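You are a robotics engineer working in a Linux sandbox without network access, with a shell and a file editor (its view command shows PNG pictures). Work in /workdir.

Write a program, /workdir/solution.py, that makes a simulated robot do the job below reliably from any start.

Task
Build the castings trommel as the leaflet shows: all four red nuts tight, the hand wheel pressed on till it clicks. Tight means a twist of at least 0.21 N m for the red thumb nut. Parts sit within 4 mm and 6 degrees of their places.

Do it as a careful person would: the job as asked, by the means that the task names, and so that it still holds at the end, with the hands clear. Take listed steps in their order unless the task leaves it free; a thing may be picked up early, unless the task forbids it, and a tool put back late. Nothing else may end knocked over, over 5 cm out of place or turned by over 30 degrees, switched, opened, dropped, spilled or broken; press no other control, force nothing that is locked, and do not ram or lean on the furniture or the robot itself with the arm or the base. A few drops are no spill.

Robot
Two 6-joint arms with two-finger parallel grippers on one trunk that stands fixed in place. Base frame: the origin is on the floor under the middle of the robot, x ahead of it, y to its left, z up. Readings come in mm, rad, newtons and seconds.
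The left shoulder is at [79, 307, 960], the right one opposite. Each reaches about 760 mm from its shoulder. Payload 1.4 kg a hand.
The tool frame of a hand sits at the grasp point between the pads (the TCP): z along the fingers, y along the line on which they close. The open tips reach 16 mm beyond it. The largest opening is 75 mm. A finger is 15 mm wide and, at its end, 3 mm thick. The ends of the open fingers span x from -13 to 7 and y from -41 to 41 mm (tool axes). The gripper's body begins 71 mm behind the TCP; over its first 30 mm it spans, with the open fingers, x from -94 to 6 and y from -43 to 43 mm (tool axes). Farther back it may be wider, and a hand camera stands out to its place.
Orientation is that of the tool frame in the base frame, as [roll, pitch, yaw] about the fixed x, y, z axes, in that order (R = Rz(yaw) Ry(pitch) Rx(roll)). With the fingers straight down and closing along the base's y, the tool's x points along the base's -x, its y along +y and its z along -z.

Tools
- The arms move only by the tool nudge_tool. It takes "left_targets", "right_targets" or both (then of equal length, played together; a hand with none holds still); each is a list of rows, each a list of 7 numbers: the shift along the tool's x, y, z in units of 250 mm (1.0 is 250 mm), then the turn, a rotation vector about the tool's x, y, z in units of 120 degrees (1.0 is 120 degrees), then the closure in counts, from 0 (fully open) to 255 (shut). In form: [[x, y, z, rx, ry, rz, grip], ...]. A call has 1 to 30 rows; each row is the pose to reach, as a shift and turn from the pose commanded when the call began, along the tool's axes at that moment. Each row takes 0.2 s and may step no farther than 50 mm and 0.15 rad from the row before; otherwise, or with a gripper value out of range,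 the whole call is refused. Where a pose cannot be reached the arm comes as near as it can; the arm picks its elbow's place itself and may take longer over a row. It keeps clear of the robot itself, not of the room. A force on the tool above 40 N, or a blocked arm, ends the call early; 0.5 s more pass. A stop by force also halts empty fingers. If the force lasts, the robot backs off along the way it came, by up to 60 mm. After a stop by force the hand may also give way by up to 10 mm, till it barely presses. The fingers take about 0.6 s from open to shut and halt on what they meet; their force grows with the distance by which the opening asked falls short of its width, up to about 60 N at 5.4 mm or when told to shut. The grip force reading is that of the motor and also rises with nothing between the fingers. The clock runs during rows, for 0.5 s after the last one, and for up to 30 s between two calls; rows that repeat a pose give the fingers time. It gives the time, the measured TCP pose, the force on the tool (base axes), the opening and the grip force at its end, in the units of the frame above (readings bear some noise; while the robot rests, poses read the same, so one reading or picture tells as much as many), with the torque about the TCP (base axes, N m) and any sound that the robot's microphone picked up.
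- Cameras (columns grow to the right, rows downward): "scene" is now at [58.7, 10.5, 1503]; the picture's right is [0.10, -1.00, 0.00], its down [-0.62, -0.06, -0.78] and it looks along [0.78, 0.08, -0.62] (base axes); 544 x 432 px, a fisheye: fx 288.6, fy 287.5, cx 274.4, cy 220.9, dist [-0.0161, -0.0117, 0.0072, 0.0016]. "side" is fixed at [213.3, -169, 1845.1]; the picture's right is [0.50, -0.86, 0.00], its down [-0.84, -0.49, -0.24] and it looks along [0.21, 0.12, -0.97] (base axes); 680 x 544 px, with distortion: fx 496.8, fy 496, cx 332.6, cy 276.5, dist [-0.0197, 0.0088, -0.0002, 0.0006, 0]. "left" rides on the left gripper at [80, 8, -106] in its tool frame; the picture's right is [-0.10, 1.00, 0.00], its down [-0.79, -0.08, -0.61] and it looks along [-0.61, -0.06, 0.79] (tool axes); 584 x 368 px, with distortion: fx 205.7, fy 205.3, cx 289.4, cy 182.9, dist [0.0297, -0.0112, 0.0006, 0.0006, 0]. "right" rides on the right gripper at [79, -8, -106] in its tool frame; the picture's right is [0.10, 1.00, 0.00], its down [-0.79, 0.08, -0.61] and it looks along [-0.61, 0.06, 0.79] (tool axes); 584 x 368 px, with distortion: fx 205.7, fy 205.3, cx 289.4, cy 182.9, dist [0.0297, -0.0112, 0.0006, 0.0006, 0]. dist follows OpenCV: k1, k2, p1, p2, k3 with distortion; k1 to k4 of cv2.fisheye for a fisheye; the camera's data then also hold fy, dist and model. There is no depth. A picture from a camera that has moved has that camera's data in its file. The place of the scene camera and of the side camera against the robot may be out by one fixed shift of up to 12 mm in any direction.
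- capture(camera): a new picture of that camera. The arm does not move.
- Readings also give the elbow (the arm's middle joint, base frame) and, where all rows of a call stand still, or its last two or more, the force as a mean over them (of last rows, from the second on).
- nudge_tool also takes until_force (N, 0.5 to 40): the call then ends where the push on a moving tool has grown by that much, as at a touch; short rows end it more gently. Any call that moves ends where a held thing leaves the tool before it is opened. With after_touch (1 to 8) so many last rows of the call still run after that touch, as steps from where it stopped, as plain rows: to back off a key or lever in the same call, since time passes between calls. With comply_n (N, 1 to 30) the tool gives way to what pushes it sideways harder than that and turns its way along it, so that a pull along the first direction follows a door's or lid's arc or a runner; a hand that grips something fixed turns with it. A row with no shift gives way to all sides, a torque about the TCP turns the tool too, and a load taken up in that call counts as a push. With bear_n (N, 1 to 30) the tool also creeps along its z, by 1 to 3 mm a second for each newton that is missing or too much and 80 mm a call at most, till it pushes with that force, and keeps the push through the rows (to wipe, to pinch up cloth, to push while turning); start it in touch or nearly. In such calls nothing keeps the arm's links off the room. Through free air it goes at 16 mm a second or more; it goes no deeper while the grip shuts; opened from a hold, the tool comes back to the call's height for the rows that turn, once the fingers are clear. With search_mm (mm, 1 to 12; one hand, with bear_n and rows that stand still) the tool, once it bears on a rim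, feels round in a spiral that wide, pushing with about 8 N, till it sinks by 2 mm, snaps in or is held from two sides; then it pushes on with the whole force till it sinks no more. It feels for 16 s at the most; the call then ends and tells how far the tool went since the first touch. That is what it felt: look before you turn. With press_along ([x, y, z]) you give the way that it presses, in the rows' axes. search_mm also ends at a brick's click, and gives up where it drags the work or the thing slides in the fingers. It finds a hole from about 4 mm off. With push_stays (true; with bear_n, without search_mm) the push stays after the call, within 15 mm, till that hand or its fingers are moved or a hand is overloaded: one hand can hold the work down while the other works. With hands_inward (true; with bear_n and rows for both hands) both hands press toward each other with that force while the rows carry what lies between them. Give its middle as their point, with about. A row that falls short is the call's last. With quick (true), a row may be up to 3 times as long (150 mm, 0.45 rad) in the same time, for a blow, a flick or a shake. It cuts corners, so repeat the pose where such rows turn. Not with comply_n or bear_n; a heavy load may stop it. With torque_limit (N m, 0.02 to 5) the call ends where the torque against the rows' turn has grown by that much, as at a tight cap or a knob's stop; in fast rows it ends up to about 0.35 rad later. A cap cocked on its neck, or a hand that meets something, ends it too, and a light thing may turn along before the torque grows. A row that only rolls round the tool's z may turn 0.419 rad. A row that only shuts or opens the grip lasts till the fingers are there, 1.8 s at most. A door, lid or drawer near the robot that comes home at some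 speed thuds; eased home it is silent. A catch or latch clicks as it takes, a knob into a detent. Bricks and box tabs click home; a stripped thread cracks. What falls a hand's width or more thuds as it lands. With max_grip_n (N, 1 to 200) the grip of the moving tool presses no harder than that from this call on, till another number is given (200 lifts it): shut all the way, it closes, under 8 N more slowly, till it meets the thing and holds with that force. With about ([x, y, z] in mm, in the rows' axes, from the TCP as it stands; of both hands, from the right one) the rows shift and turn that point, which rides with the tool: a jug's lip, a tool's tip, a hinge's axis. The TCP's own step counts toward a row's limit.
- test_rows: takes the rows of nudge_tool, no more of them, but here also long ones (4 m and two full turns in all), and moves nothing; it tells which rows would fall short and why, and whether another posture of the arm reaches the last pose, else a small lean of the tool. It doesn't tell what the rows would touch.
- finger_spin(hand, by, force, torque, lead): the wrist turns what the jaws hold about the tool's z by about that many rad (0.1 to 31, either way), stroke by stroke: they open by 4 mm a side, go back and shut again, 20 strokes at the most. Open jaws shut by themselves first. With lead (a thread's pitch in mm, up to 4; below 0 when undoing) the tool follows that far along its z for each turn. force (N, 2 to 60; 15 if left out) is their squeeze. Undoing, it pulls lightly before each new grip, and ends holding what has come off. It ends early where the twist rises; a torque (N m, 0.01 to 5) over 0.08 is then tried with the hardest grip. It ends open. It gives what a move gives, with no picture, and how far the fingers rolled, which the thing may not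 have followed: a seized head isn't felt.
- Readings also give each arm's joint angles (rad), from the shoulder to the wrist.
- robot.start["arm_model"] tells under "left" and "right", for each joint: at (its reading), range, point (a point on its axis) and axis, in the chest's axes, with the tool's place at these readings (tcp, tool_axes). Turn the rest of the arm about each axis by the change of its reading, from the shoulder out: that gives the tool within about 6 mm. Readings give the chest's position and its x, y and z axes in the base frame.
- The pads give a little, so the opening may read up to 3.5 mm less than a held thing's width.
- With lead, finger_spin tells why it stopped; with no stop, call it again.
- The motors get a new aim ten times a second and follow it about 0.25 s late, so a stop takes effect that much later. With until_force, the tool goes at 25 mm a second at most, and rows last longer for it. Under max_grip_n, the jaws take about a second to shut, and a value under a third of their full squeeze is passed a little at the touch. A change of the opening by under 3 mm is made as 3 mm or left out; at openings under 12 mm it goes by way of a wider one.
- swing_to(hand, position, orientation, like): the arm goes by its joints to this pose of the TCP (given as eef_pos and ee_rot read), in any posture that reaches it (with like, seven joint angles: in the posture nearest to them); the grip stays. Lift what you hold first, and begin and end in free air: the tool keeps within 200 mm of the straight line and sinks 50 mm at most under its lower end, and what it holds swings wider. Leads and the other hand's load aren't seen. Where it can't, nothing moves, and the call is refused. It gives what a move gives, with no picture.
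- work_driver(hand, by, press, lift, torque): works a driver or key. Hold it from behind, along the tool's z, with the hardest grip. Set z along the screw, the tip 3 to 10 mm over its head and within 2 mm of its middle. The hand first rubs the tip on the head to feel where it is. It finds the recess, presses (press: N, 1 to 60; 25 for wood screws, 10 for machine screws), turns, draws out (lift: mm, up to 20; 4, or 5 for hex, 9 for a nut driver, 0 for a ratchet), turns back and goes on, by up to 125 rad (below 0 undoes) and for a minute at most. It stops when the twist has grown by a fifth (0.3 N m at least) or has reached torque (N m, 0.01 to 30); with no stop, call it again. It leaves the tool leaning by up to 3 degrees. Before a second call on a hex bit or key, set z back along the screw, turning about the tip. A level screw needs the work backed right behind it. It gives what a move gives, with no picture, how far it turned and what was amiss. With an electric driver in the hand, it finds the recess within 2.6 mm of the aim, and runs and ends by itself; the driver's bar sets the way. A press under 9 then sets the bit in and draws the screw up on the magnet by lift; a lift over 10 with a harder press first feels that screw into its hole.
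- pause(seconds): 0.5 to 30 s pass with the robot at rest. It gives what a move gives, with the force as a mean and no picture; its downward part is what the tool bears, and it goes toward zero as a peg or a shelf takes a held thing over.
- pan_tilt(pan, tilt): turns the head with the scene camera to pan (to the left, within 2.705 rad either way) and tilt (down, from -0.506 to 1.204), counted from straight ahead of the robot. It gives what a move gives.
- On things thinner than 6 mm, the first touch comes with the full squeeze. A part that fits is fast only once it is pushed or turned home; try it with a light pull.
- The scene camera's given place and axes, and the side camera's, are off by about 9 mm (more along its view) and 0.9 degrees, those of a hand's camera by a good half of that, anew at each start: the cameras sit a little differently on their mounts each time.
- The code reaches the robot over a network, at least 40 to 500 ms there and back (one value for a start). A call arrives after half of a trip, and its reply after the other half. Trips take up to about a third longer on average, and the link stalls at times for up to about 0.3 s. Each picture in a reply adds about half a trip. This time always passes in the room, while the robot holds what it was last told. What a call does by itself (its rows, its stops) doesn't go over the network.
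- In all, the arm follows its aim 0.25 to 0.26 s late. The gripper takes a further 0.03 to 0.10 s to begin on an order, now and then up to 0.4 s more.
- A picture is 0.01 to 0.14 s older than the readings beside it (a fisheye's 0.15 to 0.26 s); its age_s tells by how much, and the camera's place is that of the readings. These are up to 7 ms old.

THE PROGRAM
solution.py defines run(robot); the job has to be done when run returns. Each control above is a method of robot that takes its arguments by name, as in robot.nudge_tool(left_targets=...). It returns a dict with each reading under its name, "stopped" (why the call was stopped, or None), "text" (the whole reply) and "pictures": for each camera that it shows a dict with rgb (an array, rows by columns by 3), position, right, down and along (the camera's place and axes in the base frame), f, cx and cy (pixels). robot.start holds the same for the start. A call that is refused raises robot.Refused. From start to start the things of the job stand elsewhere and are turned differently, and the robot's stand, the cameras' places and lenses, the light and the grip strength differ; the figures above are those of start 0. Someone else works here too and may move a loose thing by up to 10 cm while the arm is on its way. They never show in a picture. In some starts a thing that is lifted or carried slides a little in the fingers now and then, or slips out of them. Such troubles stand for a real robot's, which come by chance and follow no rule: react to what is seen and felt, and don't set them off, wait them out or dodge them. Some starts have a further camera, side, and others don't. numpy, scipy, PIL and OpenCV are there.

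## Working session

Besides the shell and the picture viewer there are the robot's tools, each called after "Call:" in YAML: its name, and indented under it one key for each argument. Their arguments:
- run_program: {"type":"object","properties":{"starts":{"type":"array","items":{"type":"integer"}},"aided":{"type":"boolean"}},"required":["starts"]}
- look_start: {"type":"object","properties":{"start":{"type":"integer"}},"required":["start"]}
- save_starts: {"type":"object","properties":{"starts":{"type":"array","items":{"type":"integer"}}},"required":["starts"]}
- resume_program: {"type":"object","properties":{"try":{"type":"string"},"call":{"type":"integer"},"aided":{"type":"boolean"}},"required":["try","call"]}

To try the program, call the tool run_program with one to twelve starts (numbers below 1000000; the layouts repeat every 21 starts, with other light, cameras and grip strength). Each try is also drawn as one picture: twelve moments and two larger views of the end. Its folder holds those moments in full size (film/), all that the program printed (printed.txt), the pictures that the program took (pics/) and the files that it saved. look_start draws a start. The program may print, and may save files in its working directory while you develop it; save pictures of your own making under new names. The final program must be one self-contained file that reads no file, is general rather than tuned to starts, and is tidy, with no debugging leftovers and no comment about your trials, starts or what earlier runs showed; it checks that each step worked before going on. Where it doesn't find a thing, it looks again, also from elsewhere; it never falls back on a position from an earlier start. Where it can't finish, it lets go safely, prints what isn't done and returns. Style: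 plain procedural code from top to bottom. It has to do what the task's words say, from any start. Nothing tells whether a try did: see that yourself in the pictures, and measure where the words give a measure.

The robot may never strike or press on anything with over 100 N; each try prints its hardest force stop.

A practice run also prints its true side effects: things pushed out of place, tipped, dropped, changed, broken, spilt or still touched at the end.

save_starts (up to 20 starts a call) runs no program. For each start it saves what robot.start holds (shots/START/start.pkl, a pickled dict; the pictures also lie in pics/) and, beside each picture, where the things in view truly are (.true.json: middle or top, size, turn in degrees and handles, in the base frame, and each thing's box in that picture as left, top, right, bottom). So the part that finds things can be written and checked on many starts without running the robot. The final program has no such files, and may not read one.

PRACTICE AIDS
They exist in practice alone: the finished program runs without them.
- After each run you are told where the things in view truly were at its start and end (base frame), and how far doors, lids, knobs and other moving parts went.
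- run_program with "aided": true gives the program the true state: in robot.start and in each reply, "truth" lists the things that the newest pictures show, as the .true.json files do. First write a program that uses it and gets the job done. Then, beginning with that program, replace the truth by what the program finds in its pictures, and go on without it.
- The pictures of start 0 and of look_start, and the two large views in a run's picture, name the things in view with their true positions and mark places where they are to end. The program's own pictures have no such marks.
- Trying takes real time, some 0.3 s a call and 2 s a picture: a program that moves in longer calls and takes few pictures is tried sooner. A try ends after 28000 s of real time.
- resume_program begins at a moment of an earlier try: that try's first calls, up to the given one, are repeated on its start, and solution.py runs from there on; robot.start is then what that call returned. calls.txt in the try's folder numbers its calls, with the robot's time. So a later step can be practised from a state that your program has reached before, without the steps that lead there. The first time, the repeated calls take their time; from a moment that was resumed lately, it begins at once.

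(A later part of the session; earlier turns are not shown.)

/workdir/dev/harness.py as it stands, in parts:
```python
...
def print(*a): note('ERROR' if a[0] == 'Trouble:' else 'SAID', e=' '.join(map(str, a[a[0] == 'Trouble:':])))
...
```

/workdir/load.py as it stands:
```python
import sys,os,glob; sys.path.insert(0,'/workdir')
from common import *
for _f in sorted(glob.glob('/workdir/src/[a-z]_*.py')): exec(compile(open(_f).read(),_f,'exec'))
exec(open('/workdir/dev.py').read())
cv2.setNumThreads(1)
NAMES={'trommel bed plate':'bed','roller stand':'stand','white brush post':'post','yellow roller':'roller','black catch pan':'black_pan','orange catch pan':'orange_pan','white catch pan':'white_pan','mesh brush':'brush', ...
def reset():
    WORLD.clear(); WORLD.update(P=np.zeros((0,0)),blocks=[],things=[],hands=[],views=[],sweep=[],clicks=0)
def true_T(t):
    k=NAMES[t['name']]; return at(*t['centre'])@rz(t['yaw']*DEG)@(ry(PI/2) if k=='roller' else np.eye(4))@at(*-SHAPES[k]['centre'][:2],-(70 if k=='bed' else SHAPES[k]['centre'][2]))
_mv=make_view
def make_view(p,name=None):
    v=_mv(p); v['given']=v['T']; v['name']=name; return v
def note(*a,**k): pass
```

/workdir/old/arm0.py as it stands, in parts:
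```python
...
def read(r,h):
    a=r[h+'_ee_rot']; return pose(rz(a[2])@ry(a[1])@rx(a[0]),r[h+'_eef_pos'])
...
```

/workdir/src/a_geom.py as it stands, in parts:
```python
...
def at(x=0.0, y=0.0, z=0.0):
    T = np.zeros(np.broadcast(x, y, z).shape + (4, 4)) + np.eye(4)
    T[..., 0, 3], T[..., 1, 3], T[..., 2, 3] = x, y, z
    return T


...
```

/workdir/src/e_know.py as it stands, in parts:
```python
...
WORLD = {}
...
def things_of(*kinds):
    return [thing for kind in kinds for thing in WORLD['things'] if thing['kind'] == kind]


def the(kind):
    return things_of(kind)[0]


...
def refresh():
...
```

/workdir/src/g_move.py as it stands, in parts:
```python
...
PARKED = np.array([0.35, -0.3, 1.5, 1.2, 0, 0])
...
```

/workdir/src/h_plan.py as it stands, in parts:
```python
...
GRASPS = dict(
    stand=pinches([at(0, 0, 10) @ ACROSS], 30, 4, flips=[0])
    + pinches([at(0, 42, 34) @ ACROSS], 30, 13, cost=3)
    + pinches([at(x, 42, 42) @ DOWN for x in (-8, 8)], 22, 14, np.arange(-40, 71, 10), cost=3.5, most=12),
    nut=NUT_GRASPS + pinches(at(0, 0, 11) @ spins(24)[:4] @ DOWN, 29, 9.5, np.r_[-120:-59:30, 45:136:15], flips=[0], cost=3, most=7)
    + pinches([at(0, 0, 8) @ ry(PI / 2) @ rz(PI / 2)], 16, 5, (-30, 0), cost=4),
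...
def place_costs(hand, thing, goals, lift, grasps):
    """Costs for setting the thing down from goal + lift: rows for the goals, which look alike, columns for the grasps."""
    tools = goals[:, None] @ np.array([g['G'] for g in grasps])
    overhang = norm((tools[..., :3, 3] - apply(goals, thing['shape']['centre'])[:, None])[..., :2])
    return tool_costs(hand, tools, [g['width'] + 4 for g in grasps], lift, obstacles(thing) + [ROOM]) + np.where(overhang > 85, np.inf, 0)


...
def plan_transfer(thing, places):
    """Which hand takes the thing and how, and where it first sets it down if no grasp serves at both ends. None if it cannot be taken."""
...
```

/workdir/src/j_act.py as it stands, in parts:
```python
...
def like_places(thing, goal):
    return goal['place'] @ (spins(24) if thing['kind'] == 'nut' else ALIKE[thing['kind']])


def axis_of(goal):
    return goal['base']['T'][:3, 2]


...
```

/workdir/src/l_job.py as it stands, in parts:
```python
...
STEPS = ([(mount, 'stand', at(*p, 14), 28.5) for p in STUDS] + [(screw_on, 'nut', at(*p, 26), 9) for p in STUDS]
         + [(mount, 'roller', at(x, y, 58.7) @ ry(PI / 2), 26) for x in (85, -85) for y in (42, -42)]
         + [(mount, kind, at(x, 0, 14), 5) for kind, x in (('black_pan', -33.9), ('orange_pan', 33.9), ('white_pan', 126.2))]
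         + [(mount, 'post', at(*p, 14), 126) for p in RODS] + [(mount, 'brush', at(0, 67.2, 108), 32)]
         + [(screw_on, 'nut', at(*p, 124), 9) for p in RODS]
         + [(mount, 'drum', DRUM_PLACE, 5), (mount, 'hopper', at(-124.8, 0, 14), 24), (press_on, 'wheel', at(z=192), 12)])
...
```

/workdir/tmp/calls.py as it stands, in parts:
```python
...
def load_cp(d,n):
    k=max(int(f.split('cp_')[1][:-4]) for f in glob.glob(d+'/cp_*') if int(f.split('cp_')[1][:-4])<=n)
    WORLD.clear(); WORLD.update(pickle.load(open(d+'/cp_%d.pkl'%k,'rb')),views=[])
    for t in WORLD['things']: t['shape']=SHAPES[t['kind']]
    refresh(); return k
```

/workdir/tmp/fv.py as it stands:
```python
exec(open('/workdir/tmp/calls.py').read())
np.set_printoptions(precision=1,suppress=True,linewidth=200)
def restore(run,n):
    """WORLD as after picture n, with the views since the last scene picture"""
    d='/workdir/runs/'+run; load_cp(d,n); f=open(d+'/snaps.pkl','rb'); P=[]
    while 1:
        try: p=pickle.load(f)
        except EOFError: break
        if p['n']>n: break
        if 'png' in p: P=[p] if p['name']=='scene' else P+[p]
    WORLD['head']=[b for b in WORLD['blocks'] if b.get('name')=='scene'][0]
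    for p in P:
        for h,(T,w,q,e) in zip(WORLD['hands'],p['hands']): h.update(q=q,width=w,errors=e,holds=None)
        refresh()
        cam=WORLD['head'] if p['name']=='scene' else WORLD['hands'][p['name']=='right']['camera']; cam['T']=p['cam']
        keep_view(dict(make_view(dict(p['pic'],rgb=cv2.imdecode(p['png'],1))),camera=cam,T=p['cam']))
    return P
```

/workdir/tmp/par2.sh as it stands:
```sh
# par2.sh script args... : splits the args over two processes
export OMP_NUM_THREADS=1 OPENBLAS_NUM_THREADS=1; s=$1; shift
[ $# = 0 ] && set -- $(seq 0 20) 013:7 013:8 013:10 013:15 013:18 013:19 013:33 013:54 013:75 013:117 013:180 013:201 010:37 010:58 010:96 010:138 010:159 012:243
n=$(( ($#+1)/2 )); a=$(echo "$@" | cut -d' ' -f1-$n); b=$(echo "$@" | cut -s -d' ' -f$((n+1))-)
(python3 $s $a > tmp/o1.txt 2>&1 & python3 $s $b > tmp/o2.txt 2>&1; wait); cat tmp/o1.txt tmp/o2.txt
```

```bash
cd /workdir && cat src/j_act.py
```

```text
# ---------------------------------------------------------------- taking and setting

PADS = 9 * Z
# A roller is between its cheeks well before its axle, this high over its place, meets their slots.
AXLE_ENTRY = 11.5


def in_fingers(thing, hand, slide, turn):
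    """The covariance of a held thing that may slide and turn between the pads."""
    A = recentre(apply(hand['T'], PADS), centre_of(thing))
    return A @ turned(spread(slide, min(0.4 * slide, 0.5), slide, min(turn, 1.0), turn, min(turn, 1.0)), hand['T']) @ A.T


def take_hold(thing, hand, G):
    """The fingers have shut on the thing, which squares it to their pads."""
    free = np.array([1, 0, 1, 0, 1, 0])
    A = recentre(apply(hand['T'], PADS), centre_of(thing)) @ np.kron(np.eye(2), hand['T'][:3, :3])
    T = hand['T'] @ twist(free * twist_of(inv(hand['T']) @ thing['T'] @ G, PADS), PADS) @ inv(G)
    suppose(thing, T, in_fingers(thing, hand, 1.0, 1.2), thing, hand, A * free @ inv(A))
    hand.update(holds=thing, grip=hand['width'])


def reach_for(hand, thing, grasp, opening):
    """Puts the open fingers round the thing, with the tool at this pose in the thing's frame."""
    tool = thing['T'] @ grasp
    travel(hand, joints_for(hand, shifted(tool, way_back(tool))), opening)
    for leeway in (1, 1.2, 1.5):
        if not sight(hand, thing):
            raise RuntimeError('the ' + thing['kind'] + ' is not where it was')
        level_out(thing)
        tool = thing['T'] @ grasp
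        approach(hand, tool, way_back(tool, 20), 20)
        approach(hand, tool, way_back(tool, 20))
        note('at grasp', miss=(inv(tool) @ hand['T'])[:3, 3])
        if (np.abs(inv(tool) @ hand['T'])[:3, 3] < leeway * np.array([4.5, 3.5, 4])).all():
            return
        glide(hand, shifted(hand['T'], way_back(tool)))
    raise RuntimeError('the fingers do not get round the ' + thing['kind'])


def pick_up(thing, plan):
    hand = plan['hand']
    park(other_hand(hand))
    reach_for(hand, thing, plan['tool'], plan['opening'])
    set_fingers(hand, SHUT, max_grip_n=200)
    note('shut', width=hand['width'], due=plan['width'])
    if abs(hand['width'] + 1 - plan['width']) < 4:
        take_hold(thing, hand, plan['G'])
        skin, start = apply(thing['T'], skin_of(thing)), hand['T']
        lift = next((h for h in (40, 70, 100) if gaps(skin + h * Z, 0.0, things_of(*LANDMARKS)).min() > 4), 140)
        glide(hand, shifted(start, lift * Z), 8)
        note('lifted', short=lift - (hand['T'] - start)[2, 3])
        if (hand['T'] - start)[2, 3] > lift - 20:
            return
        glide(hand, start, 8)
    open_up(hand)
    thing['found'] = False
    raise RuntimeError('the fingers did not lift the ' + thing['kind'])


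def open_up(hand):
    """Eases the arm, opens the fingers as far as there is room and draws them back."""
    thing, hand['holds'] = hand['holds'], None
    openings = np.minimum(hand['width'] + np.array([15, 12, 9, 7]), 75)
    room = clearance(hand, np.array([hand['q']] * 4), openings, obstacles(), alone=True)
    rows = rows_to(hand['aim'], [plain_pose(hand, hand['q'])] * 5)
    opening = openings[np.minimum(room, min(room.max() - 0.3, 3)).argmax()]
    if thing:
        suppose(thing, thing['T'], spread(1, 1, 1.5, 1.5, 1.5, 1.5), thing)
    play([(hand, rows, np.r_[np.full(len(rows) - 3, hand['opening']), np.full(3, opening)])])
    clear = shifted(hand['T'], way_back(hand['T']))
    if not glide(hand, clear):
        glide(hand, clear)


def watch(thing, view):
    """Tells from the view of the hand that holds it whether the thing has slid in the fingers, or swung down."""
    hand, scene = thing['hand'], [other for other in scene_of(view['camera']) if other is not thing]
    pivot, options = hand['T'] @ at(*PADS), []
    for swing, slide, turn in [(0, 0.2, 0.3)] + [(a, 3.5, 8) for a in np.arange(-4, 5) * 16 * DEG]:
        trial = dict(thing, T=pivot @ ry(swing) @ inv(pivot) @ thing['T'])
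        if abs(swing) < 20 * DEG or centre_of(trial)[2] < centre_of(thing)[2] - 4:
            fit = match(view, [trial], scene + [trial], centre_of(trial), doubt(thing, view['camera']) + in_fingers(trial, hand, slide, turn), 2, 200)
            T = twist(fit['d'], fit['centre']) @ trial['T']
            nearer = np.ptp(norm(np.array([pivot, T @ inv(thing['T']) @ pivot])[:, :3, 3] - view['T'][:3, 3]))
            unlikely = 0.07 * (slide > 1) + 0.15 * min(norm(logr(T @ inv(thing['T']))), 0.5) + 0.02 * max(nearer - 2.5, 0)
            options.append((fit['score'] - unlikely, T))
    best = max(options, key=lambda option: option[0])
    note('watch', s=np.array([o[0] for o in options]) * 100, moved=twist_of(inv(hand['T']) @ best[1] @ inv(thing['T']) @ hand['T'], PADS) / [1, 1, 1, DEG, DEG, DEG], slid=best is not options[0])
    slid = best is not options[0] and best[0] > 0.24
    if slid:
        suppose(thing, best[1], in_fingers(thing, hand, 1.5, 2.5), hand, hand)
    return slid


def tool_at(thing, goal, height):
    """The pose of the tool that holds the thing this high over its place."""
    return goal['base']['T'] @ at(z=height) @ goal['place'] @ inv(thing['local'])


def offset_of(thing, goal):
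    return (inv(goal['base']['T']) @ thing['T'] - goal['place'])[:3, 3]


def like_places(thing, goal):
    return goal['place'] @ (spins(24) if thing['kind'] == 'nut' else ALIKE[thing['kind']])


def axis_of(goal):
    return goal['base']['T'][:3, 2]


def misfit(thing, goal):
    """How far the thing is from its place: the shift of its middle and its turn."""
    places = goal['base']['T'] @ like_places(thing, goal)
    nearest = places[(places[:, :3, :3] * thing['T'][:3, :3]).sum((1, 2)).argmax()]
    turn = angle(nearest[:3, 2], thing['T'][:3, 2]) if thing['kind'] in ROUND else norm(logr(thing['T'] @ inv(nearest)))
    return centre_of(thing) - apply(nearest, thing['shape']['centre']), turn


def bring_over(thing, goal):
    """Carries the held thing to a little over its place. Returns the goal, turned as the grasp suits it."""
    hand, height = thing['hand'], goal['entry'] + 22
    for _ in range(3):
        places, grasp = like_places(thing, goal), dict(G=inv(thing['local']), width=hand['width'])
        costs = sum(np.minimum(place_costs(hand, thing, goal['base']['T'] @ at(z=slack) @ places, axis_of(goal) * (height - slack), [grasp]), 100)
                    for slack in (0, 3))
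        if costs.min() >= 200:
            break
        goal = dict(goal, place=places[costs.argmin()])
        travel(hand, joints_for(hand, tool_at(thing, goal, height)))
        view = look(hand['camera'], goal['base'])
        watch(thing, view)
        measure(view, [thing], 0.3)
        if misfit(thing, goal)[1] < 10 * DEG:
            return goal
    raise RuntimeError('the ' + thing['kind'] + ' has swung too far in the fingers')


def rub(hand, tool, axis, length, width, force, turn=0.0, count=27):
    """Presses against the axis and rubs to and fro about this tool pose, in strokes along the way that the arm gives most."""
    J = np.cross(axis, jacobian(hand, hand['q'])[:3].T)
    across, k = np.linalg.eigh(J.T / STIFFNESS @ J)[1][:, -1] * RANDOM.choice([1, -1]), np.arange(count) + 1
    shifts = np.outer(length * np.sin(k * PI / 3), np.cross(axis, across)) + np.outer(np.linspace(-width, width, count), across)
    poses = [twist(np.r_[shift, axis * turn * np.sin(n * PI / 4.5)], tool[:3, 3]) @ tool for n, shift in zip(k, shifts)]
    follow(hand, leading(hand, poses + [tool, shifted(tool, -0.5 * axis)], -force * axis))


def look_on(thing, goal, unlike):
    """Measures the held thing against its place with the camera of the other hand."""
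    hand, base = thing['hand'], goal['base']
    helper, height = other_hand(hand), apply(goal['place'], thing['shape']['corners'])[:, 2].min() + goal['entry'] + 3
    if helper['opening'] != SHUT and onlooker(helper, apply(base['T'], np.r_[goal['place'][:2, 3], height]), axis_of(goal), unlike):
        view = look(helper['camera'], base)
        if base['on']:
            measure(view, [base], 0.3, NUDGED / 4)
        near, far = in_fingers(thing, hand, 1.0, 1.5), spread(5, 5, 4, 3, 3, 3)
        scores = [match(view, [thing], scene_of(helper['camera']), centre_of(thing), doubt(thing, helper['camera']) + C)['score'] for C in (near, far)]
        note('look on', s=np.array(scores) * 100)
        measure(view, [thing], 0.3, far if scores[1] > scores[0] + 0.15 else near)


def is_in(thing, goal, height):
    offset = offset_of(thing, goal)
    return offset[2] < height and norm(offset[:2]) < (4 if thing['kind'] in PANS else 8)


def seat(thing, goal):
    """Lowers the held thing the rest of the way, and shakes it down where it sticks. Tells whether it could be lowered."""
    hand, axis = thing['hand'], axis_of(goal)
    if other_hand(hand)['opening'] != SHUT:
        park(other_hand(hand))
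    glide(hand, tool_at(thing, goal, 0), 7, -2 * axis)
    note('down', off=offset_of(thing, goal))
    if thing['kind'] in ('nut', 'hopper') and not is_in(thing, goal, 0.4 * goal['entry']):
        return False
    for force in (3, 4, 7):
        height = offset_of(thing, goal)[2]
        if height > 0.3 + 0.4 * force:
            rub(hand, tool_at(thing, goal, min(height / 2, 3)), axis, 2 + force, force / 2, force, 3 * DEG, 18)
            note('shaken', off=offset_of(thing, goal))
    return True


def enter(thing, goal):
    """Sets the held thing onto its stud or into its socket: by sight, then by trying round about and rubbing on the rim."""
    hand, kind, axis, entry = thing['hand'], thing['kind'], axis_of(goal), goal['entry']
    hidden, lowest = kind in ('nut', 'post', 'hopper'), (AXLE_ENTRY if kind == 'roller' else entry) - 1.5
    for attempt in range(11):
        approach(hand, tool_at(thing, goal, entry - 1.5), 12 * axis, 7.5)
        view = look(hand['camera'], goal['base'])
        if watch(thing, view):
            measure(view, [thing], 0.3)
        if attempt + hidden in (1, 2, 7):
            look_on(thing, goal, (hand if attempt + hidden == 1 else other_hand(hand))['camera'])
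        note('hover', off=offset_of(thing, goal) - entry * Z, attempt=attempt)
        aside = (attempt > 1) * (1 + 0.2 * attempt) * (goal['base']['T'] @ rz(2.4 * attempt))[:3, 0]
        if not approach(hand, shifted(tool_at(thing, goal, lowest), aside), (entry + 9.5 - lowest) * axis, stride=5, force=-2.5 * axis):
            break
        note('peck', off=offset_of(thing, goal) - entry * Z)
        # A pan droops in the fingers and can be let go safely, so it is trusted more with each attempt.
        height, inside = offset_of(thing, goal)[2], max(lowest - 2.5, 2.5) + attempt * (kind in PANS)
        if height > inside:
            size = 1.5 if attempt or hidden else 1.0
            rub(hand, tool_at(thing, goal, height), axis, 4.5 * size, 2 * size, 2.5, 3 * DEG * (kind in PANS))
            note('rub', off=offset_of(thing, goal) - entry * Z)
        if is_in(thing, goal, inside) and seat(thing, goal) and is_in(thing, goal, inside):
            return
    raise RuntimeError('the ' + kind + ' does not go in')


def set_down(thing, spot):
    """Sets the held thing down on a free spot."""
    hand, table = thing['hand'], the('table')
    goal = bring_over(thing, dict(base=table, place=inv(table['T']) @ spot, entry=9))
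    approach(hand, tool_at(thing, goal, -1), 25 * Z, stride=6, force=-2 * Z)
    open_up(hand)
    if spot[2, 2] < 0.99 or not sight(hand, thing):
        find_again(thing)


def set_aside(thing):
    plan = plan_transfer(thing, np.full((2, len(GRASPS[thing['kind']])), np.inf))
    if not plan:
        thing['found'] = False
        raise RuntimeError('no hand can take the ' + thing['kind'] + ' out of the way')
    pick_up(thing, plan)
    set_down(thing, plan['spot'])


def fetch(thing, goal):
    """Takes the thing in a grasp with which it can go to its place, by way of a free spot if need be."""
    for _ in range(5):
        if not thing['found']:
            find_again(thing)
        goals, lift = goal['base']['T'] @ at(z=1) @ like_places(thing, goal), axis_of(goal) * (goal['entry'] + 22)
        plan = plan_transfer(thing, np.array([place_costs(hand, thing, goals, lift, GRASPS[thing['kind']]).min(0) for hand in WORLD['hands']]))
        if not plan:
            set_aside(blocker_of(thing))
            continue
        pick_up(thing, plan)
        if plan['spot'] is None:
            return
        set_down(thing, plan['spot'])
    raise RuntimeError('the ' + thing['kind'] + ' could not be brought within reach')


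def in_place(thing, goal):
    shift, turn = misfit(thing, goal)
    note('misfit ' + thing['kind'], found=thing['found'], shift=shift @ the('bed')['T'][:3, :3], turn=turn / DEG)
    if thing['kind'] == 'brush':
        # Its bristles blur the measure. The rods guide it, and the height of its nuts is checked later.
        shift, turn = shift / 2, turn / 2
    return norm(shift) < (3.3 if thing['kind'] in PANS else 4.2) and shift[2] < 2.4 and turn < 3 * DEG + 1.2 / thing['shape']['radius']


def check_place(hand, thing, goal):
    if not (sight(hand, thing) and in_place(thing, goal) or any(inspect(thing) and in_place(thing, goal) for _ in range(2))):
        raise RuntimeError('the ' + thing['kind'] + ' does not sit in its place')


def mount(thing, goal):
    """Takes the thing to its place and checks that it sits there."""
    fetch(thing, goal)
    hand, goal = thing['hand'], bring_over(thing, goal)
    enter(thing, goal)
    open_up(hand)
    check_place(hand, thing, goal)
    suppose(thing, thing['T'], np.zeros((6, 6)), thing, goal['base'])
```

```bash
cd /workdir && export OMP_NUM_THREADS=1 OPENBLAS_NUM_THREADS=1 && cat src/k_work.py src/l_job.py
```

```text
# ---------------------------------------------------------------- the bed

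FEET = np.array([(x, y, 0) for x in (-140, 140) for y in (-80, 80)])
HANDLES = np.array([(x, y, 34) for x, y in STUDS])
STUD_GRASPS = (spins(24)[:, None] @ [grasp['G'] for grasp in pinches([DOWN], 7, 12, flips=[0], most=10)]).reshape(-1, 4, 4)


def plan_drag(beds):
    """The best grasps for the two hands on the two studs while the bed goes through these poses, and their cost."""
    bed, choices, big = the('bed'), [], RADII > 9
    for hand, handle in zip(WORLD['hands'], HANDLES):
        tools = at(*apply(beds, handle).T)[:, None] @ STUD_GRASPS
        costs = np.max([tool_costs(hand, row, 22.0, 5 * Z, obstacles(bed) + [dict(bed, T=T), ROOM]) for row, T in zip(tools, beds)], 0)
        costs += 4 * np.maximum(0.45 - joint_room(joints_for(hand, tools)), 0).max(0)
        best = np.argsort(costs)[:40]
        ends = tools[[0, -1]][:, best]
        balls = [balls_of(hand, joints_for(hand, row), 22.0)[:, big] for row in np.r_[tools[:, best], shifted(ends, way_back(ends))]]
        choices.append((costs[best], tools[0, best], np.float32(balls)))
    (left_costs, left_tools, left_balls), (right_costs, right_tools, right_balls) = choices
    gap = np.min([(norm(a[:, None, :, None] - b[None, :, None]) - RADII[big] - RADII[big, None]).min((2, 3))
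                  for a, b in zip(left_balls, right_balls)], 0)
    costs = left_costs[:, None] + right_costs + np.where(gap > 12, 0.003 * np.maximum(55 - gap, 0) ** 2, np.inf)
    i, k = np.unravel_index(costs.argmin(), costs.shape)
    note('drag option', cost=costs[i, k], gap=gap[i, k], tilts=np.array([angle(T[:3, 2], -Z) for T in (left_tools[i], right_tools[k])]) / DEG)
    return costs[i, k], [inv(bed['T']) @ left_tools[i], inv(bed['T']) @ right_tools[k]]


def drag_bed(goal):
    """Slides the bed by its two studs, bearing part of its weight, as far toward the goal as one hold allows."""
    bed, hands = the('bed'), WORLD['hands']
    for share in (1, 0.55, 0.3):
        end = between(bed['T'], goal, share)
        cost, grasps = plan_drag(np.array([between(bed['T'], end, s) for s in np.linspace(0, 1, 6)]))
        if cost < 4:
            break
    if cost == np.inf:
        raise RuntimeError('the hands cannot both reach the bed')
    for hand, grasp in sorted(zip(hands, grasps), key=lambda pair: -(bed['T'] @ pair[1])[0, 3]):
        reach_for(hand, bed, grasp, 22.0)
        set_fingers(hand, SHUT, max_grip_n=200)
        if hand['width'] < 2:
            raise RuntimeError('the fingers missed a stud of the bed')
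    start, tools, pull = bed['T'], [hand['T'] for hand in hands], 5.0
    first = apply(start, HANDLES)
    now = start
    for _ in range(40):
        way = norm(apply(end, HANDLES) - apply(now, HANDLES)).max()
        if way < 6:
            break
        ahead = between(now, end, min(15 / way, 1))
        slide, step = unit(apply(ahead, FEET) - apply(now, FEET)), apply(ahead, HANDLES) - apply(now, HANDLES)
        moment, arms = np.cross(FEET @ now[:3, :3].T, slide).mean(0), HANDLES * X @ ahead[:3, :3].T
        forces = pull / 2 * (slide.mean(0) + np.cross(moment, arms) / norm(arms[0]) ** 2) * [1, 1, 0]
        forces += min(0.8 * pull, 7) * Z
        together(hands, [leading(hand, [shifted(tool, by)], force)[0]
                         for hand, tool, by, force in zip(hands, tools, apply(ahead, HANDLES) - first, forces)])
        if min(hand['width'] for hand in hands) < 2:
            break
        studs = np.array([apply(hand['T'] @ inv(tool), point) for hand, tool, point in zip(hands, tools, first)])
        missing = ((apply(ahead, HANDLES) - studs) * step).sum() / np.sqrt(2 * (step ** 2).sum())
        pull = np.clip(pull + 0.08 * missing, 3, 20)
        now = at(*studs.mean(0)[:2], start[2, 3]) @ rz(np.arctan2(*(studs[1] - studs[0])[1::-1]))
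        note('drag', now=np.r_[now[:2, 3], yaw_of(now) / DEG], pull=pull, F=norm(forces), z=studs[:, 2] - first[:, 2], w=np.array([h['width'] for h in hands]))
    ease(hands)
    suppose(bed, now, spread(6, 6, 0.3, 0.1, 0.1, 4), bed)
    for board in things_of(*BOARDS):
        board['found'] = False
    for hand in hands:
        measure(snapshot(hand['camera']), [bed], 0.3, rough=2)
    for board in things_of(*BOARDS):
        loosen(board, spread(10, 10, 0.1, 0.05, 0.05, 3))
    for hand in hands:
        open_up(hand)
    note('dragged', bed=np.r_[bed['T'][:2, 3], yaw_of(bed['T']) / DEG], end=np.r_[end[:2, 3], yaw_of(end) / DEG])


def askew():
    return abs(wrap(yaw_of(the('bed')['T']) + PI / 2))


def place_bed():
    """Turns the bed to face the robot and draws it within easy reach, once the parts in its way are set aside."""
    bed, front, WORLD['sweep'] = the('bed'), table_front(), []
    y, near = np.mean([board['T'][1, 3] for board in things_of(*BOARDS)]), np.clip(front + 110, 410, 430)
    if askew() < 12 * DEG and bed['T'][0, 3] < near + 48:
        return
    mind_tall_things()
    stages = [at(near, y, bed['T'][2, 3]) @ rz(-PI / 2)]
    if askew() > 25 * DEG:
        stages.insert(0, at(max(min(bed['T'][0, 3], front + 175) - near, 0)) @ stages[0])
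    WORLD['sweep'] = [between(A, B, s) for A, B in zip([bed['T']] + stages, stages) for s in np.linspace(0, 1, 15)]
    for thing in sorted(loose_parts(), key=lambda thing: -centre_of(thing)[2]):
        skin = apply(thing['T'], skin_of(thing))
        if under_bed(skin, 10).any() and ground_under(skin).min() == TABLE:
            set_aside(thing)
    for hand in WORLD['hands']:
        park(hand)
    for stage, most in zip(stages, (40, 25)[-len(stages):]):
        for _ in range(4):
            if norm(apply(stage, HANDLES) - apply(bed['T'], HANDLES)).max() > most:
                drag_bed(stage)
    WORLD['sweep'] = []
    take_stock()
    if askew() > 12 * DEG or bed['T'][0, 3] > near + 48:
        raise RuntimeError('the bed has not come within easy reach')


# ---------------------------------------------------------------- the nuts

THREAD, PITCH = 7.5, 1.25
RUNNING_GRIP = 25.0
# The twist that a tight nut must show: the 0.21 N m asked for, the joints' friction in the reading, and a margin.
TIGHT = 0.95
SEATED = 0.38


def plan_strokes(nut, seat):
    """The hand, the angle of the longest clear stroke, and the tool's pose at its middle in the frame of the nut's seat."""
    grasps, options = np.array([grasp['G'] for grasp in NUT_GRASPS]), []
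    poses = at(z=1) @ spins(48)[:, None] @ grasps
    for hand in WORLD['hands']:
        costs = tool_costs(hand, seat @ poses, 39.0, 8 * Z, obstacles(nut) + [ROOM], poses.size)
        for count in range(5, 26):
            worst, sweep = costs[(np.arange(48)[:, None] + np.arange(count)) % 48].max(1), (count - 1) * PI / 24
            worth = count * (1 - 1.3 * (grasps[:, 0, 2] ** 2 + grasps[:, 1, 2] ** 2)) / (1 + 0.6 * worst) * ((count < 8) | (worst < 0.35))
            first, k = np.unravel_index(worth.argmax(), worth.shape)
            options.append((worth.max(), hand, sweep, rz(sweep / 2) @ poses[first, k]))
    worth, hand, sweep, grasp = max(options, key=lambda option: option[0])
    note('plan strokes', hand=hand['name'], cost=sweep / DEG, k=int(round(angle(grasp[:3, 2], -Z) / DEG)), spot=False, closing=np.arctan2(grasp[1, 1], grasp[0, 1]) / DEG)
    if worth == 0:
        raise RuntimeError('there is no room to turn a nut')
    return hand, sweep, grasp


def stroke(hand, seat, grasp, first, last, grip):
    """Opens the fingers, takes them to the first angle about the nut, shuts them and turns the nut on to the last."""
    now = yaw_of(inv(seat) @ hand['T'] @ inv(grasp))
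    back, forth = (np.linspace(a, b, int(abs(b - a) / 0.33) + 2)[1:] for a, b in ((now, first), (first, last)))
    poses = plain_pose(hand, aimed(hand, leading(hand, seat @ rz(np.r_[back, forth]) @ grasp, -Z)))
    legs = [rows_to(hand['aim'], [plain_pose(hand, hand['q'])], turn=0.42)]
    for leg in (poses[:len(back)], poses[[len(back) - 1]], poses[len(back) - 1:]):
        legs.append(rows_to(legs[-1][-1], leg, turn=0.42))
    done = play([(hand, sum(legs, []), np.repeat([hand['opening'], 38, 38, SHUT], [len(leg) for leg in legs]))], quick=True, max_grip_n=grip)
    miss = (inv(seat) @ hand['T'] - rz(last) @ grasp)[:3, 3]
    note('stroke', by=(first - last) / DEG, M=hand['torque'][2], w=hand['width'], miss=miss)
    if not (done and 23 < hand['width'] < 32 and miss[2] < 7 and norm(miss) < 15):
        raise RuntimeError('the fingers have lost their hold on a nut')


def run_down(hand, seat, grasp, sweep, height, doubtful):
    """Runs the nut down from this height with a grip that slips before it can harm the thread, in short strokes over the doubtful end."""
    twists = [0.0]
    while height > 0 and not (twists[-1] > SEATED and (height < doubtful or twists[-2] > SEATED)):
        turn = sweep if height - sweep * PITCH / (2 * PI) > doubtful else min(sweep, PI / 4)
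        stroke(hand, seat, grasp, turn / 2, -turn / 2, RUNNING_GRIP)
        height -= turn * PITCH / (2 * PI)
        twists.append(hand['torque'][2])
    note('run down', left=height)


def tighten(hand, seat, grasp, sweep):
    """Turns the nut on in small steps with the hardest grip, till it is tight or the stroke ends. Returns the greatest twist."""
    stroke(hand, seat, grasp, sweep / 2, sweep / 2, 200)
    tool, turn, twists = inv(seat) @ hand['T'], 0.0, [0.0]
    while turn < sweep and twists[-1] < TIGHT:
        turn += np.clip((TIGHT + 0.3 - twists[-1]) / 8, 0.05, 0.12)
        if not follow(hand, leading(hand, [seat @ rz(-turn) @ tool])):
            raise RuntimeError('the arm was stopped at a nut')
        twists.append(hand['torque'][2])
    note('snug', w=hand['width'], r=np.rint(100 * np.array(twists[1:])).astype(int))
    ease([hand])
    return max(twists)


def nut_height(hand, nut, goal, guess):
    """Measures how high the nut is over its seat."""
    bed = goal['base']
    T = bed['T'] @ goal['place'] @ at(z=guess) @ rz(yaw_of(inv(bed['T']) @ hand['T'] @ ACROSS))
    suppose(nut, T, spread(0.4, 0.4, 2.5, 0.7, 0.7, 15), bed, bed)
    seen = measure(look(hand['camera'], bed), [nut], 0.3)['good']
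    note('nut height first', h=offset_of(nut, goal)[2], seen=seen)
    if not (seen and offset_of(nut, goal)[2] < guess + 2) and not inspect(nut) and not seen:
        suppose(nut, nut['T'], NUDGED, GROUND)
        nut['found'] = False
        raise RuntimeError('a nut has come off')
    note('nut height', h=offset_of(nut, goal)[2])
    return offset_of(nut, goal)[2]


def screw_on(nut, goal):
    """Sets the nut on its thread, runs it down and tightens it."""
    bed, fresh = goal['base'], not nut['on']
    if fresh:
        mount(nut, dict(goal, place=goal['place'] @ at(z=THREAD)))
    hand, sweep, grasp = plan_strokes(nut, bed['T'] @ goal['place'])
    park(other_hand(hand))
    tool = bed['T'] @ goal['place'] @ grasp
    if not fresh:
        travel(hand, joints_for(hand, shifted(tool, way_back(tool))), 44.0)
    height = THREAD if fresh else nut_height(hand, nut, goal, THREAD / 2)
    reach_for(hand, bed, goal['place'] @ grasp, 44.0)
    seat, twists, tight = bed['T'] @ goal['place'], [], False
    run_down(hand, seat, grasp, sweep, *((height + 0.3, 0.9 * PITCH) if fresh else (height + 1.5, 3.0)))
    while len(twists) < 9 and not tight:
        twists.append(tighten(hand, seat, grasp, min(sweep, PI / 2)))
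        tight = twists[-1] >= TIGHT or sum(twist > 0.7 * TIGHT for twist in twists) > 3
    open_up(hand)
    if not tight or nut_height(hand, nut, goal, 0) > 2.5:
        raise RuntimeError('a nut is not tight on its seat')


# ---------------------------------------------------------------- the hand wheel

DRUM_PLACE = at(-90, 0, 115.8) @ ry(PI / 2)


def hold_drum(hand, drum):
    """Takes the drum by the top of its ring at the feed end and holds it down on the rollers."""
    costs, tools = pick_costs(hand, drum, drum['T'], [dict(grasp, G=at(z=-85) @ grasp['G']) for grasp in RING_GRASPS])
    if costs.min() == np.inf:
        raise RuntimeError('the drum cannot be held')
    reach_for(hand, drum, inv(drum['T']) @ tools.reshape(-1, 4, 4)[(costs - 0.5 * tools[..., 2, 3]).argmin()], 28.0)
    set_fingers(hand, SHUT, max_grip_n=200)
    if not 5 < hand['width'] < 13:
        raise RuntimeError('the fingers missed the drum')
    tool = hand['T']
    together([hand], leading(hand, [shifted(tool, -Z)], -6 * Z), 0.02)
    return tool


def centre_drum(hand, tool):
    """Slides the drum, which the hand holds by its ring, to the middle of its play between the flanges."""
    bed, push = the('bed'), 0.0
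    for _ in range(8):
        look(hand['camera'], bed)
        miss = STUDS[0][0] - apply(inv(bed['T']) @ hand['T'], PADS)[0]
        note('centre', miss=miss)
        if abs(miss) < 1.0:
            break
        push = np.clip(push + 0.3 * miss, -4, 4) * (push * miss >= 0)
        along = bed['T'][:3, 0]
        glide(hand, shifted(tool, (miss + (hand['T'] - tool)[:3, 3] @ along) * along), 2, push * along)


def squeeze(wheel, goal, ring, force):
    """Pushes the wheel onto the shaft, or pulls it, while the other hand holds against it. Returns the wheel's height over its place."""
    hand, axis, height = wheel['hand'], axis_of(goal), max(offset_of(wheel, goal)[2], 0)
    helper = other_hand(hand)
    together([hand, helper], [leading(hand, [tool_at(wheel, goal, height - np.sign(force))], -force * axis)[0],
                              leading(helper, [shifted(ring, -Z)], 0.9 * force * axis - (5 + 0.3 * abs(force)) * Z)[0]], 0.02)
    note('press', F=force, off=offset_of(wheel, goal), tilt=misfit(wheel, goal)[1] / DEG, helper=(helper['T'] - ring)[:3, 3], w=helper['width'])
    return offset_of(wheel, goal)[2]


def press_on(wheel, goal):
    """Presses the wheel onto the shaft till it clicks, tries it with a light pull, and sets the drum right again."""
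    drum = goal['base']
    if not wheel['on']:
        fetch(wheel, goal)
        hand, goal = wheel['hand'], bring_over(wheel, goal)
        helper, clicks = other_hand(hand), WORLD['clicks']
        approach(hand, tool_at(wheel, goal, goal['entry']), 12 * axis_of(goal), 8)
        look_on(wheel, goal, hand['camera'])
        ring = hold_drum(helper, drum)
        enter(wheel, goal)
        for force in range(6, 37, 3):
            if squeeze(wheel, goal, ring, force) > 16 - force > 0 or WORLD['clicks'] > clicks:
                break
        ease([hand, helper])
        fast = all(squeeze(wheel, goal, ring, -pull) < 4 + 0.6 * pull for pull in ([5] if WORLD['clicks'] > clicks else [5, 10]))
        ease([hand, helper])
        if not fast:
            glide(hand, tool_at(wheel, goal, goal['entry'] + 12), 4)
            raise RuntimeError('the wheel is not fast on the shaft')
        open_up(hand)
        suppose(wheel, drum['T'] @ goal['place'], NUDGED / 4, drum, drum)
    else:
        helper = WORLD['hands'][0]
        ring = hold_drum(helper, drum)
    centre_drum(helper, ring)
    open_up(helper)
    check_place(helper, drum, dict(base=the('bed'), place=DRUM_PLACE))


# ---------------------------------------------------------------- the job

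# The leaflet's steps: what is done, to which part, its place on the bed (the wheel's on the drum), and from what height it goes on.
STEPS = ([(mount, 'stand', at(*p, 14), 28.5) for p in STUDS] + [(screw_on, 'nut', at(*p, 26), 9) for p in STUDS]
         + [(mount, 'roller', at(x, y, 58.7) @ ry(PI / 2), 26) for x in (85, -85) for y in (42, -42)]
         + [(mount, kind, at(x, 0, 14), 5) for kind, x in (('black_pan', -33.9), ('orange_pan', 33.9), ('white_pan', 126.2))]
         + [(mount, 'post', at(*p, 14), 126) for p in RODS] + [(mount, 'brush', at(0, 67.2, 108), 32)]
         + [(screw_on, 'nut', at(*p, 124), 9) for p in RODS]
         + [(mount, 'drum', DRUM_PLACE, 5), (mount, 'hopper', at(-124.8, 0, 14), 24), (press_on, 'wheel', at(z=192), 12)])


def clear_hands():
    """Lets go of whatever the hands hold, a loose thing on a free spot, and takes them out of the way."""
    hands = WORLD['hands']
    ease([hand for hand in hands if hand['opening'] == SHUT] or hands)
    for hand in hands:
        if not hand['holds'] and clearance(hand, hand['q'][None], hand['width'], obstacles(), alone=True)[0] < 8:
            open_up(hand)
    for hand in sorted(hands, key=lambda hand: bool(hand['holds'])):
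        if hand['holds']:
            set_down(hand['holds'], handiest_spot(hand, hand['holds'], inv(hand['holds']['local']), hand['width']))
        park(hand)


def persist(action, *arguments, tries=5):
    """Does a step, and begins it anew with clear hands if it goes wrong. Tells whether it worked."""
    for attempt in range(tries):
        try:
            if attempt:
                clear_hands()
                mind_landmarks()
            action(*arguments)
            return True
        except (RuntimeError, WORLD['robot'].Refused) as trouble:
            print('Trouble:', trouble)
    return False


def do_step(action, thing, goal):
    loosen(the('bed'), spread(0.7, 0.7, 0.05, 0.02, 0.02, 0.25))
    mind_tall_things()
    action(thing, goal)


def build():
    """Goes through the leaflet. Returns the kinds of the parts that are not in place."""
    if not (persist(take_stock) and persist(place_bed)):
        return [kind for _, kind, _, _ in STEPS]
    for number, (action, kind, place, entry) in enumerate(STEPS):
        goal = dict(base=the('drum' if kind == 'wheel' else 'bed'), place=place, entry=entry)
        thing = min((thing for thing in things_of(kind) if not thing['on']),
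                    key=lambda thing: (not thing['found'], kind == 'nut' and thing['T'][2, 2] < 0.9, norm(offset_of(thing, goal))))
        if not persist(do_step, action, thing, goal):
            return [kind for _, kind, _, _ in STEPS[number:]]
    return []


def run(robot):
    wake_up(robot)
    undone = build()
    persist(clear_hands)
    print('Not done: ' + ', '.join(undone) if undone else 'The trommel is built.')
```

```bash
cd /workdir && cat dev/harness.py dev/x5.py tmp/fk.sh tmp/calls.py
```

```text
# ======== dev harness
import pickle, os, time, sys, traceback, glob
DEV = dict(n=0, f=open('log.txt', 'w', buffering=1), snaps=open('snaps.pkl', 'wb'), t=0, t0=time.time(), pending=None, truth=[], fits=[])
np.set_printoptions(precision=1, suppress=True, linewidth=200)
cv2.setNumThreads(1)
START = int(os.getcwd().split('start')[-1].split('_')[0])
def note(tag, **k):
    DEV['f'].write('%4d %5.0f %s %s\n' % (DEV['n'], DEV['t'], tag, ' '.join('%s=%s' % (a, '%.2f' % b if isinstance(b, float) else b) for a, b in k.items())))
def _flush():
    p = DEV['pending']
    if p:
        p.update(cam=p['cam']['T'], things=[(t['kind'], t['T'], bool(t['hand'])) for t in known()], hands=[(h['T'], h['width'], h['q'], h['errors']) for h in WORLD['hands']], fits=DEV['fits'])
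        pickle.dump(p, DEV['snaps']); DEV['snaps'].flush()
        note('  .pic', c=p['name'], f=' '.join('%s:%.2f(%.1f)' % f for f in DEV['fits']))
    DEV.update(pending=None, fits=[])
_call = call
def call(name, **k):
    _flush()
    r = _call(name, **k); DEV['n'] += 1; DEV['t'] = r.get('t', DEV['t'])
    if r.get('stopped') or 'out of reach' in r['text'] or any(w in r['text'] for w in ('heard', 'sound', 'click', 'thud', 'crack')) or name == 'finger_spin' or 'search_mm' in k:
        note('!! ' + name, stopped=r.get('stopped'), text=' | '.join(l for l in r['text'].split('\n') if not any(l.startswith(a) for a in ('left_', 'right_', 'chest', 't:', 'head'))))
    if name == 'capture':
        pic = r['pictures'][k['camera']]
        cam = WORLD.get('head', dict(T=None)) if k['camera'] == 'scene' else WORLD['hands'][k['camera'] == 'right']['camera']
        DEV['pending'] = dict(n=DEV['n'], name=k['camera'], cam=cam, truth=r.get('truth'), pic={a: b for a, b in pic.items() if a != 'rgb'}, png=cv2.imencode('.png', pic['rgb'], [16, 1])[1])
    else:
        pickle.dump(dict(n=DEV['n'], call=name, k=k, r={a: b for a, b in r.items() if a not in ('pictures', 'truth')}, q=[h['q'] for h in WORLD['hands']], aim=[h.get('aim') for h in WORLD['hands']]), DEV['snaps'])
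    return r
_measure = measure
def measure(view, group, *a, **k):
    f = _measure(view, group, *a, **k)
    DEV['fits'].append((group[0].get('kind', 'fing')[:5] + '+' * (len(group) > 1), f['score'], norm(f['d'][:3])))
    return f
def checkpoint(tag):
    _flush(); keep = {k: v for k, v in WORLD.items() if k not in ('robot', 'views')}
    pickle.dump(keep, open('cp_%d.pkl' % DEV['n'], 'wb')); note('== ' + tag, real='%.0f' % (time.time() - DEV['t0']), cpu='%.0f' % time.process_time())
def print(*a): note('ERROR' if a[0] == 'Trouble:' else 'SAID', e=' '.join(map(str, a[a[0] == 'Trouble:':])))
_persist = persist
def persist(action, *a, **k):
    r = _persist(action, *a, **k); checkpoint('%s %s' % (a[1]['kind'] if a else action.__name__, r)); return r
_take_stock = take_stock
def take_stock():
    _take_stock()
    note('found', r=' '.join('%s%s' % (t['kind'][:3], '%.0f' % (100 * max(r[0] for r in t['results'])) if t.get('results') else '') + '?' * (not t['found']) for t in WORLD['things']), marks=np.array([np.r_[t['T'][:2, 3], yaw_of(t['T']) / DEG] for t in things_of('table', *LANDMARKS)]).ravel())
def begin(robot, resume=None):
    WORLD['robot'] = robot
    if robot.start.get('t', 1) > 0:
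        WORLD.update(pickle.load(open(resume, 'rb')), views=[]); DEV['n'] = int(resume.split('cp_')[-1][:-4])
        for t in WORLD['things']: t['shape'] = SHAPES[t['kind']]
        return True
    wake_up(robot); persist(take_stock)
def step(i):
    action, kind, place, entry = STEPS[i]
    goal = dict(base=the('drum' if kind == 'wheel' else 'bed'), place=place, entry=entry)
    return action, min((t for t in things_of(kind) if not t['on']), key=lambda t: (not t['found'], norm(offset_of(t, goal)))), goal
def do(*ii, tries=3):
    for i in ii:
        s = step(i)
        if not persist(do_step, *s, tries=tries): raise RuntimeError('gave up')
    return s
full_run = run
def run(robot):
    try: experiment(robot)
    except Exception: note('CRASH', e=traceback.format_exc())
    _flush(); DEV['snaps'].close()
def experiment(robot): full_run(robot)
sh tmp/par2.sh tmp/fake.py "$@" | sed 's/#[0-9]*//g; s/ \([lr]\)\([0-9]\)/\1\2/g; s/[a-z]*[lr][01]\.[0-9] //g; s/D([^)]*) //g; s/str[lr][0-9.]* //g' | cut -c1-260
exec(open('/workdir/load.py').read())
import re,glob,os
def calls_of(d):
    if os.path.exists(d+'/calls.pkl'): return pickle.load(open(d+'/calls.pkl','rb'))
    f=open(d+'/snaps.pkl','rb'); C={}
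    while 1:
        try: p=pickle.load(f)
        except EOFError: break
        p.pop('png',None); C[p['n']]=p
    pickle.dump(C,open(d+'/calls.pkl','wb')); return C
def hands_of(d): return pickle.load(open(sorted(glob.glob(d+'/cp_*'))[0],'rb'))['hands']
def true_aims(C,H):
    """integrates the rows: C[n]['cmd'][i] = list of commanded poses"""
    def meas(r,n): return pose(Rotation.from_euler('xyz',r[n+'_ee_rot']).as_matrix(),r[n+'_eef_pos'])
    cur=[None,None]
    for n in sorted(C):
        p=C[n]
        if 'call' not in p: continue
        p['cmd']=[None,None]
        for i,nm in enumerate(('left','right')):
            if nm+'_targets' in p['k']:
                P=np.array([pose(rotv(np.array(r[3:6])*120*DEG),np.array(r[:3])*250) for r in p['k'][nm+'_targets']])
                if cur[i] is None: cur[i]=p['aim'][i]@inv(P[-1])
                p['cmd'][i]=cur[i]@P; cur[i]=p['cmd'][i][-1]
                if p['r']['stopped'] or 'out of reach' in p['r']['text']: cur[i]=plain_pose(H[i],p['q'][i]); p['reset']=True
def load_cp(d,n):
    k=max(int(f.split('cp_')[1][:-4]) for f in glob.glob(d+'/cp_*') if int(f.split('cp_')[1][:-4])<=n)
    WORLD.clear(); WORLD.update(pickle.load(open(d+'/cp_%d.pkl'%k,'rb')),views=[])
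    for t in WORLD['things']: t['shape']=SHAPES[t['kind']]
    refresh(); return k
```

```bash
cd /workdir && export OMP_NUM_THREADS=1 OPENBLAS_NUM_THREADS=1 && cat > tmp/t8.py <<'EOF'
exec(open('/workdir/tmp/fv.py').read())
def note(tag,**k): print(tag,k)
load_cp('/workdir/runs/016_start1107',647)
nut=[t for t in things_of('nut') if not t['on']][0]
for h in WORLD['hands']: h['q']=PARKED*[h['side'],1,1,1,1,1]
refresh()
_,kind,place,entry=STEPS[15]
goal=dict(base=the('bed'),place=place,entry=entry); thing=nut
goals, lift = goal['base']['T'] @ at(z=1) @ like_places(thing, goal), axis_of(goal) * (goal['entry'] + 22)
plan = plan_transfer(thing, np.array([place_costs(hand, thing, goals, lift, GRASPS[thing['kind']]).min(0) for hand in WORLD['hands']]))
print(nut['T']); print(plan['tool'], plan['spot'], plan['G'])
EOF
python3 tmp/t8.py; python3 tmp/fd.py 15 2>&1 | tail -20
```

```text
plan nut {'hand': 'right', 'cost': np.float64(18.01235854280035), 'k': np.int64(15), 'spot': True}
[[  -0.    -0.1   -1.   361.3]
 [  -0.    -1.     0.1 -229. ]
 [  -1.     0.     0.   753.5]
 [   0.     0.     0.     1. ]]
[[ 0. -0.  1. -9.]
 [ 0. -1. -0.  0.]
 [ 1. -0. -0. 11.]
 [ 0.  0.  0.  1.]] [[  -0.    -1.    -0.2  465.8]
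 [   0.    -0.2    1.  -387.1]
 [  -1.     0.     0.   762.8]
 [   0.     0.     0.     1. ]] [[ 0. -0.  1. -9.]
 [-0. -1. -0.  0.]
 [ 1.  0. -0. 11.]
 [ 0.  0.  0.  1.]]
15 sta0:linf(dru)l13*l2 nut0:rinfrinfrinfrinfrinfE(the nut could )rinfrinfrinfrinfrinfE(the nut could ) FAIL@313,-201 nut1:l3 nut2:E(no hand can ta)E(no hand can ta) FAIL@383,-149 rol0:l0 rol1:l4 ora0:r4 whi0:r12*r0 pos0:r3 bru0:r2 nut1:r1 dru0:l0 hop0:l8*l0 hop2:l0 hop3:l5*l0 whe0:r1
```

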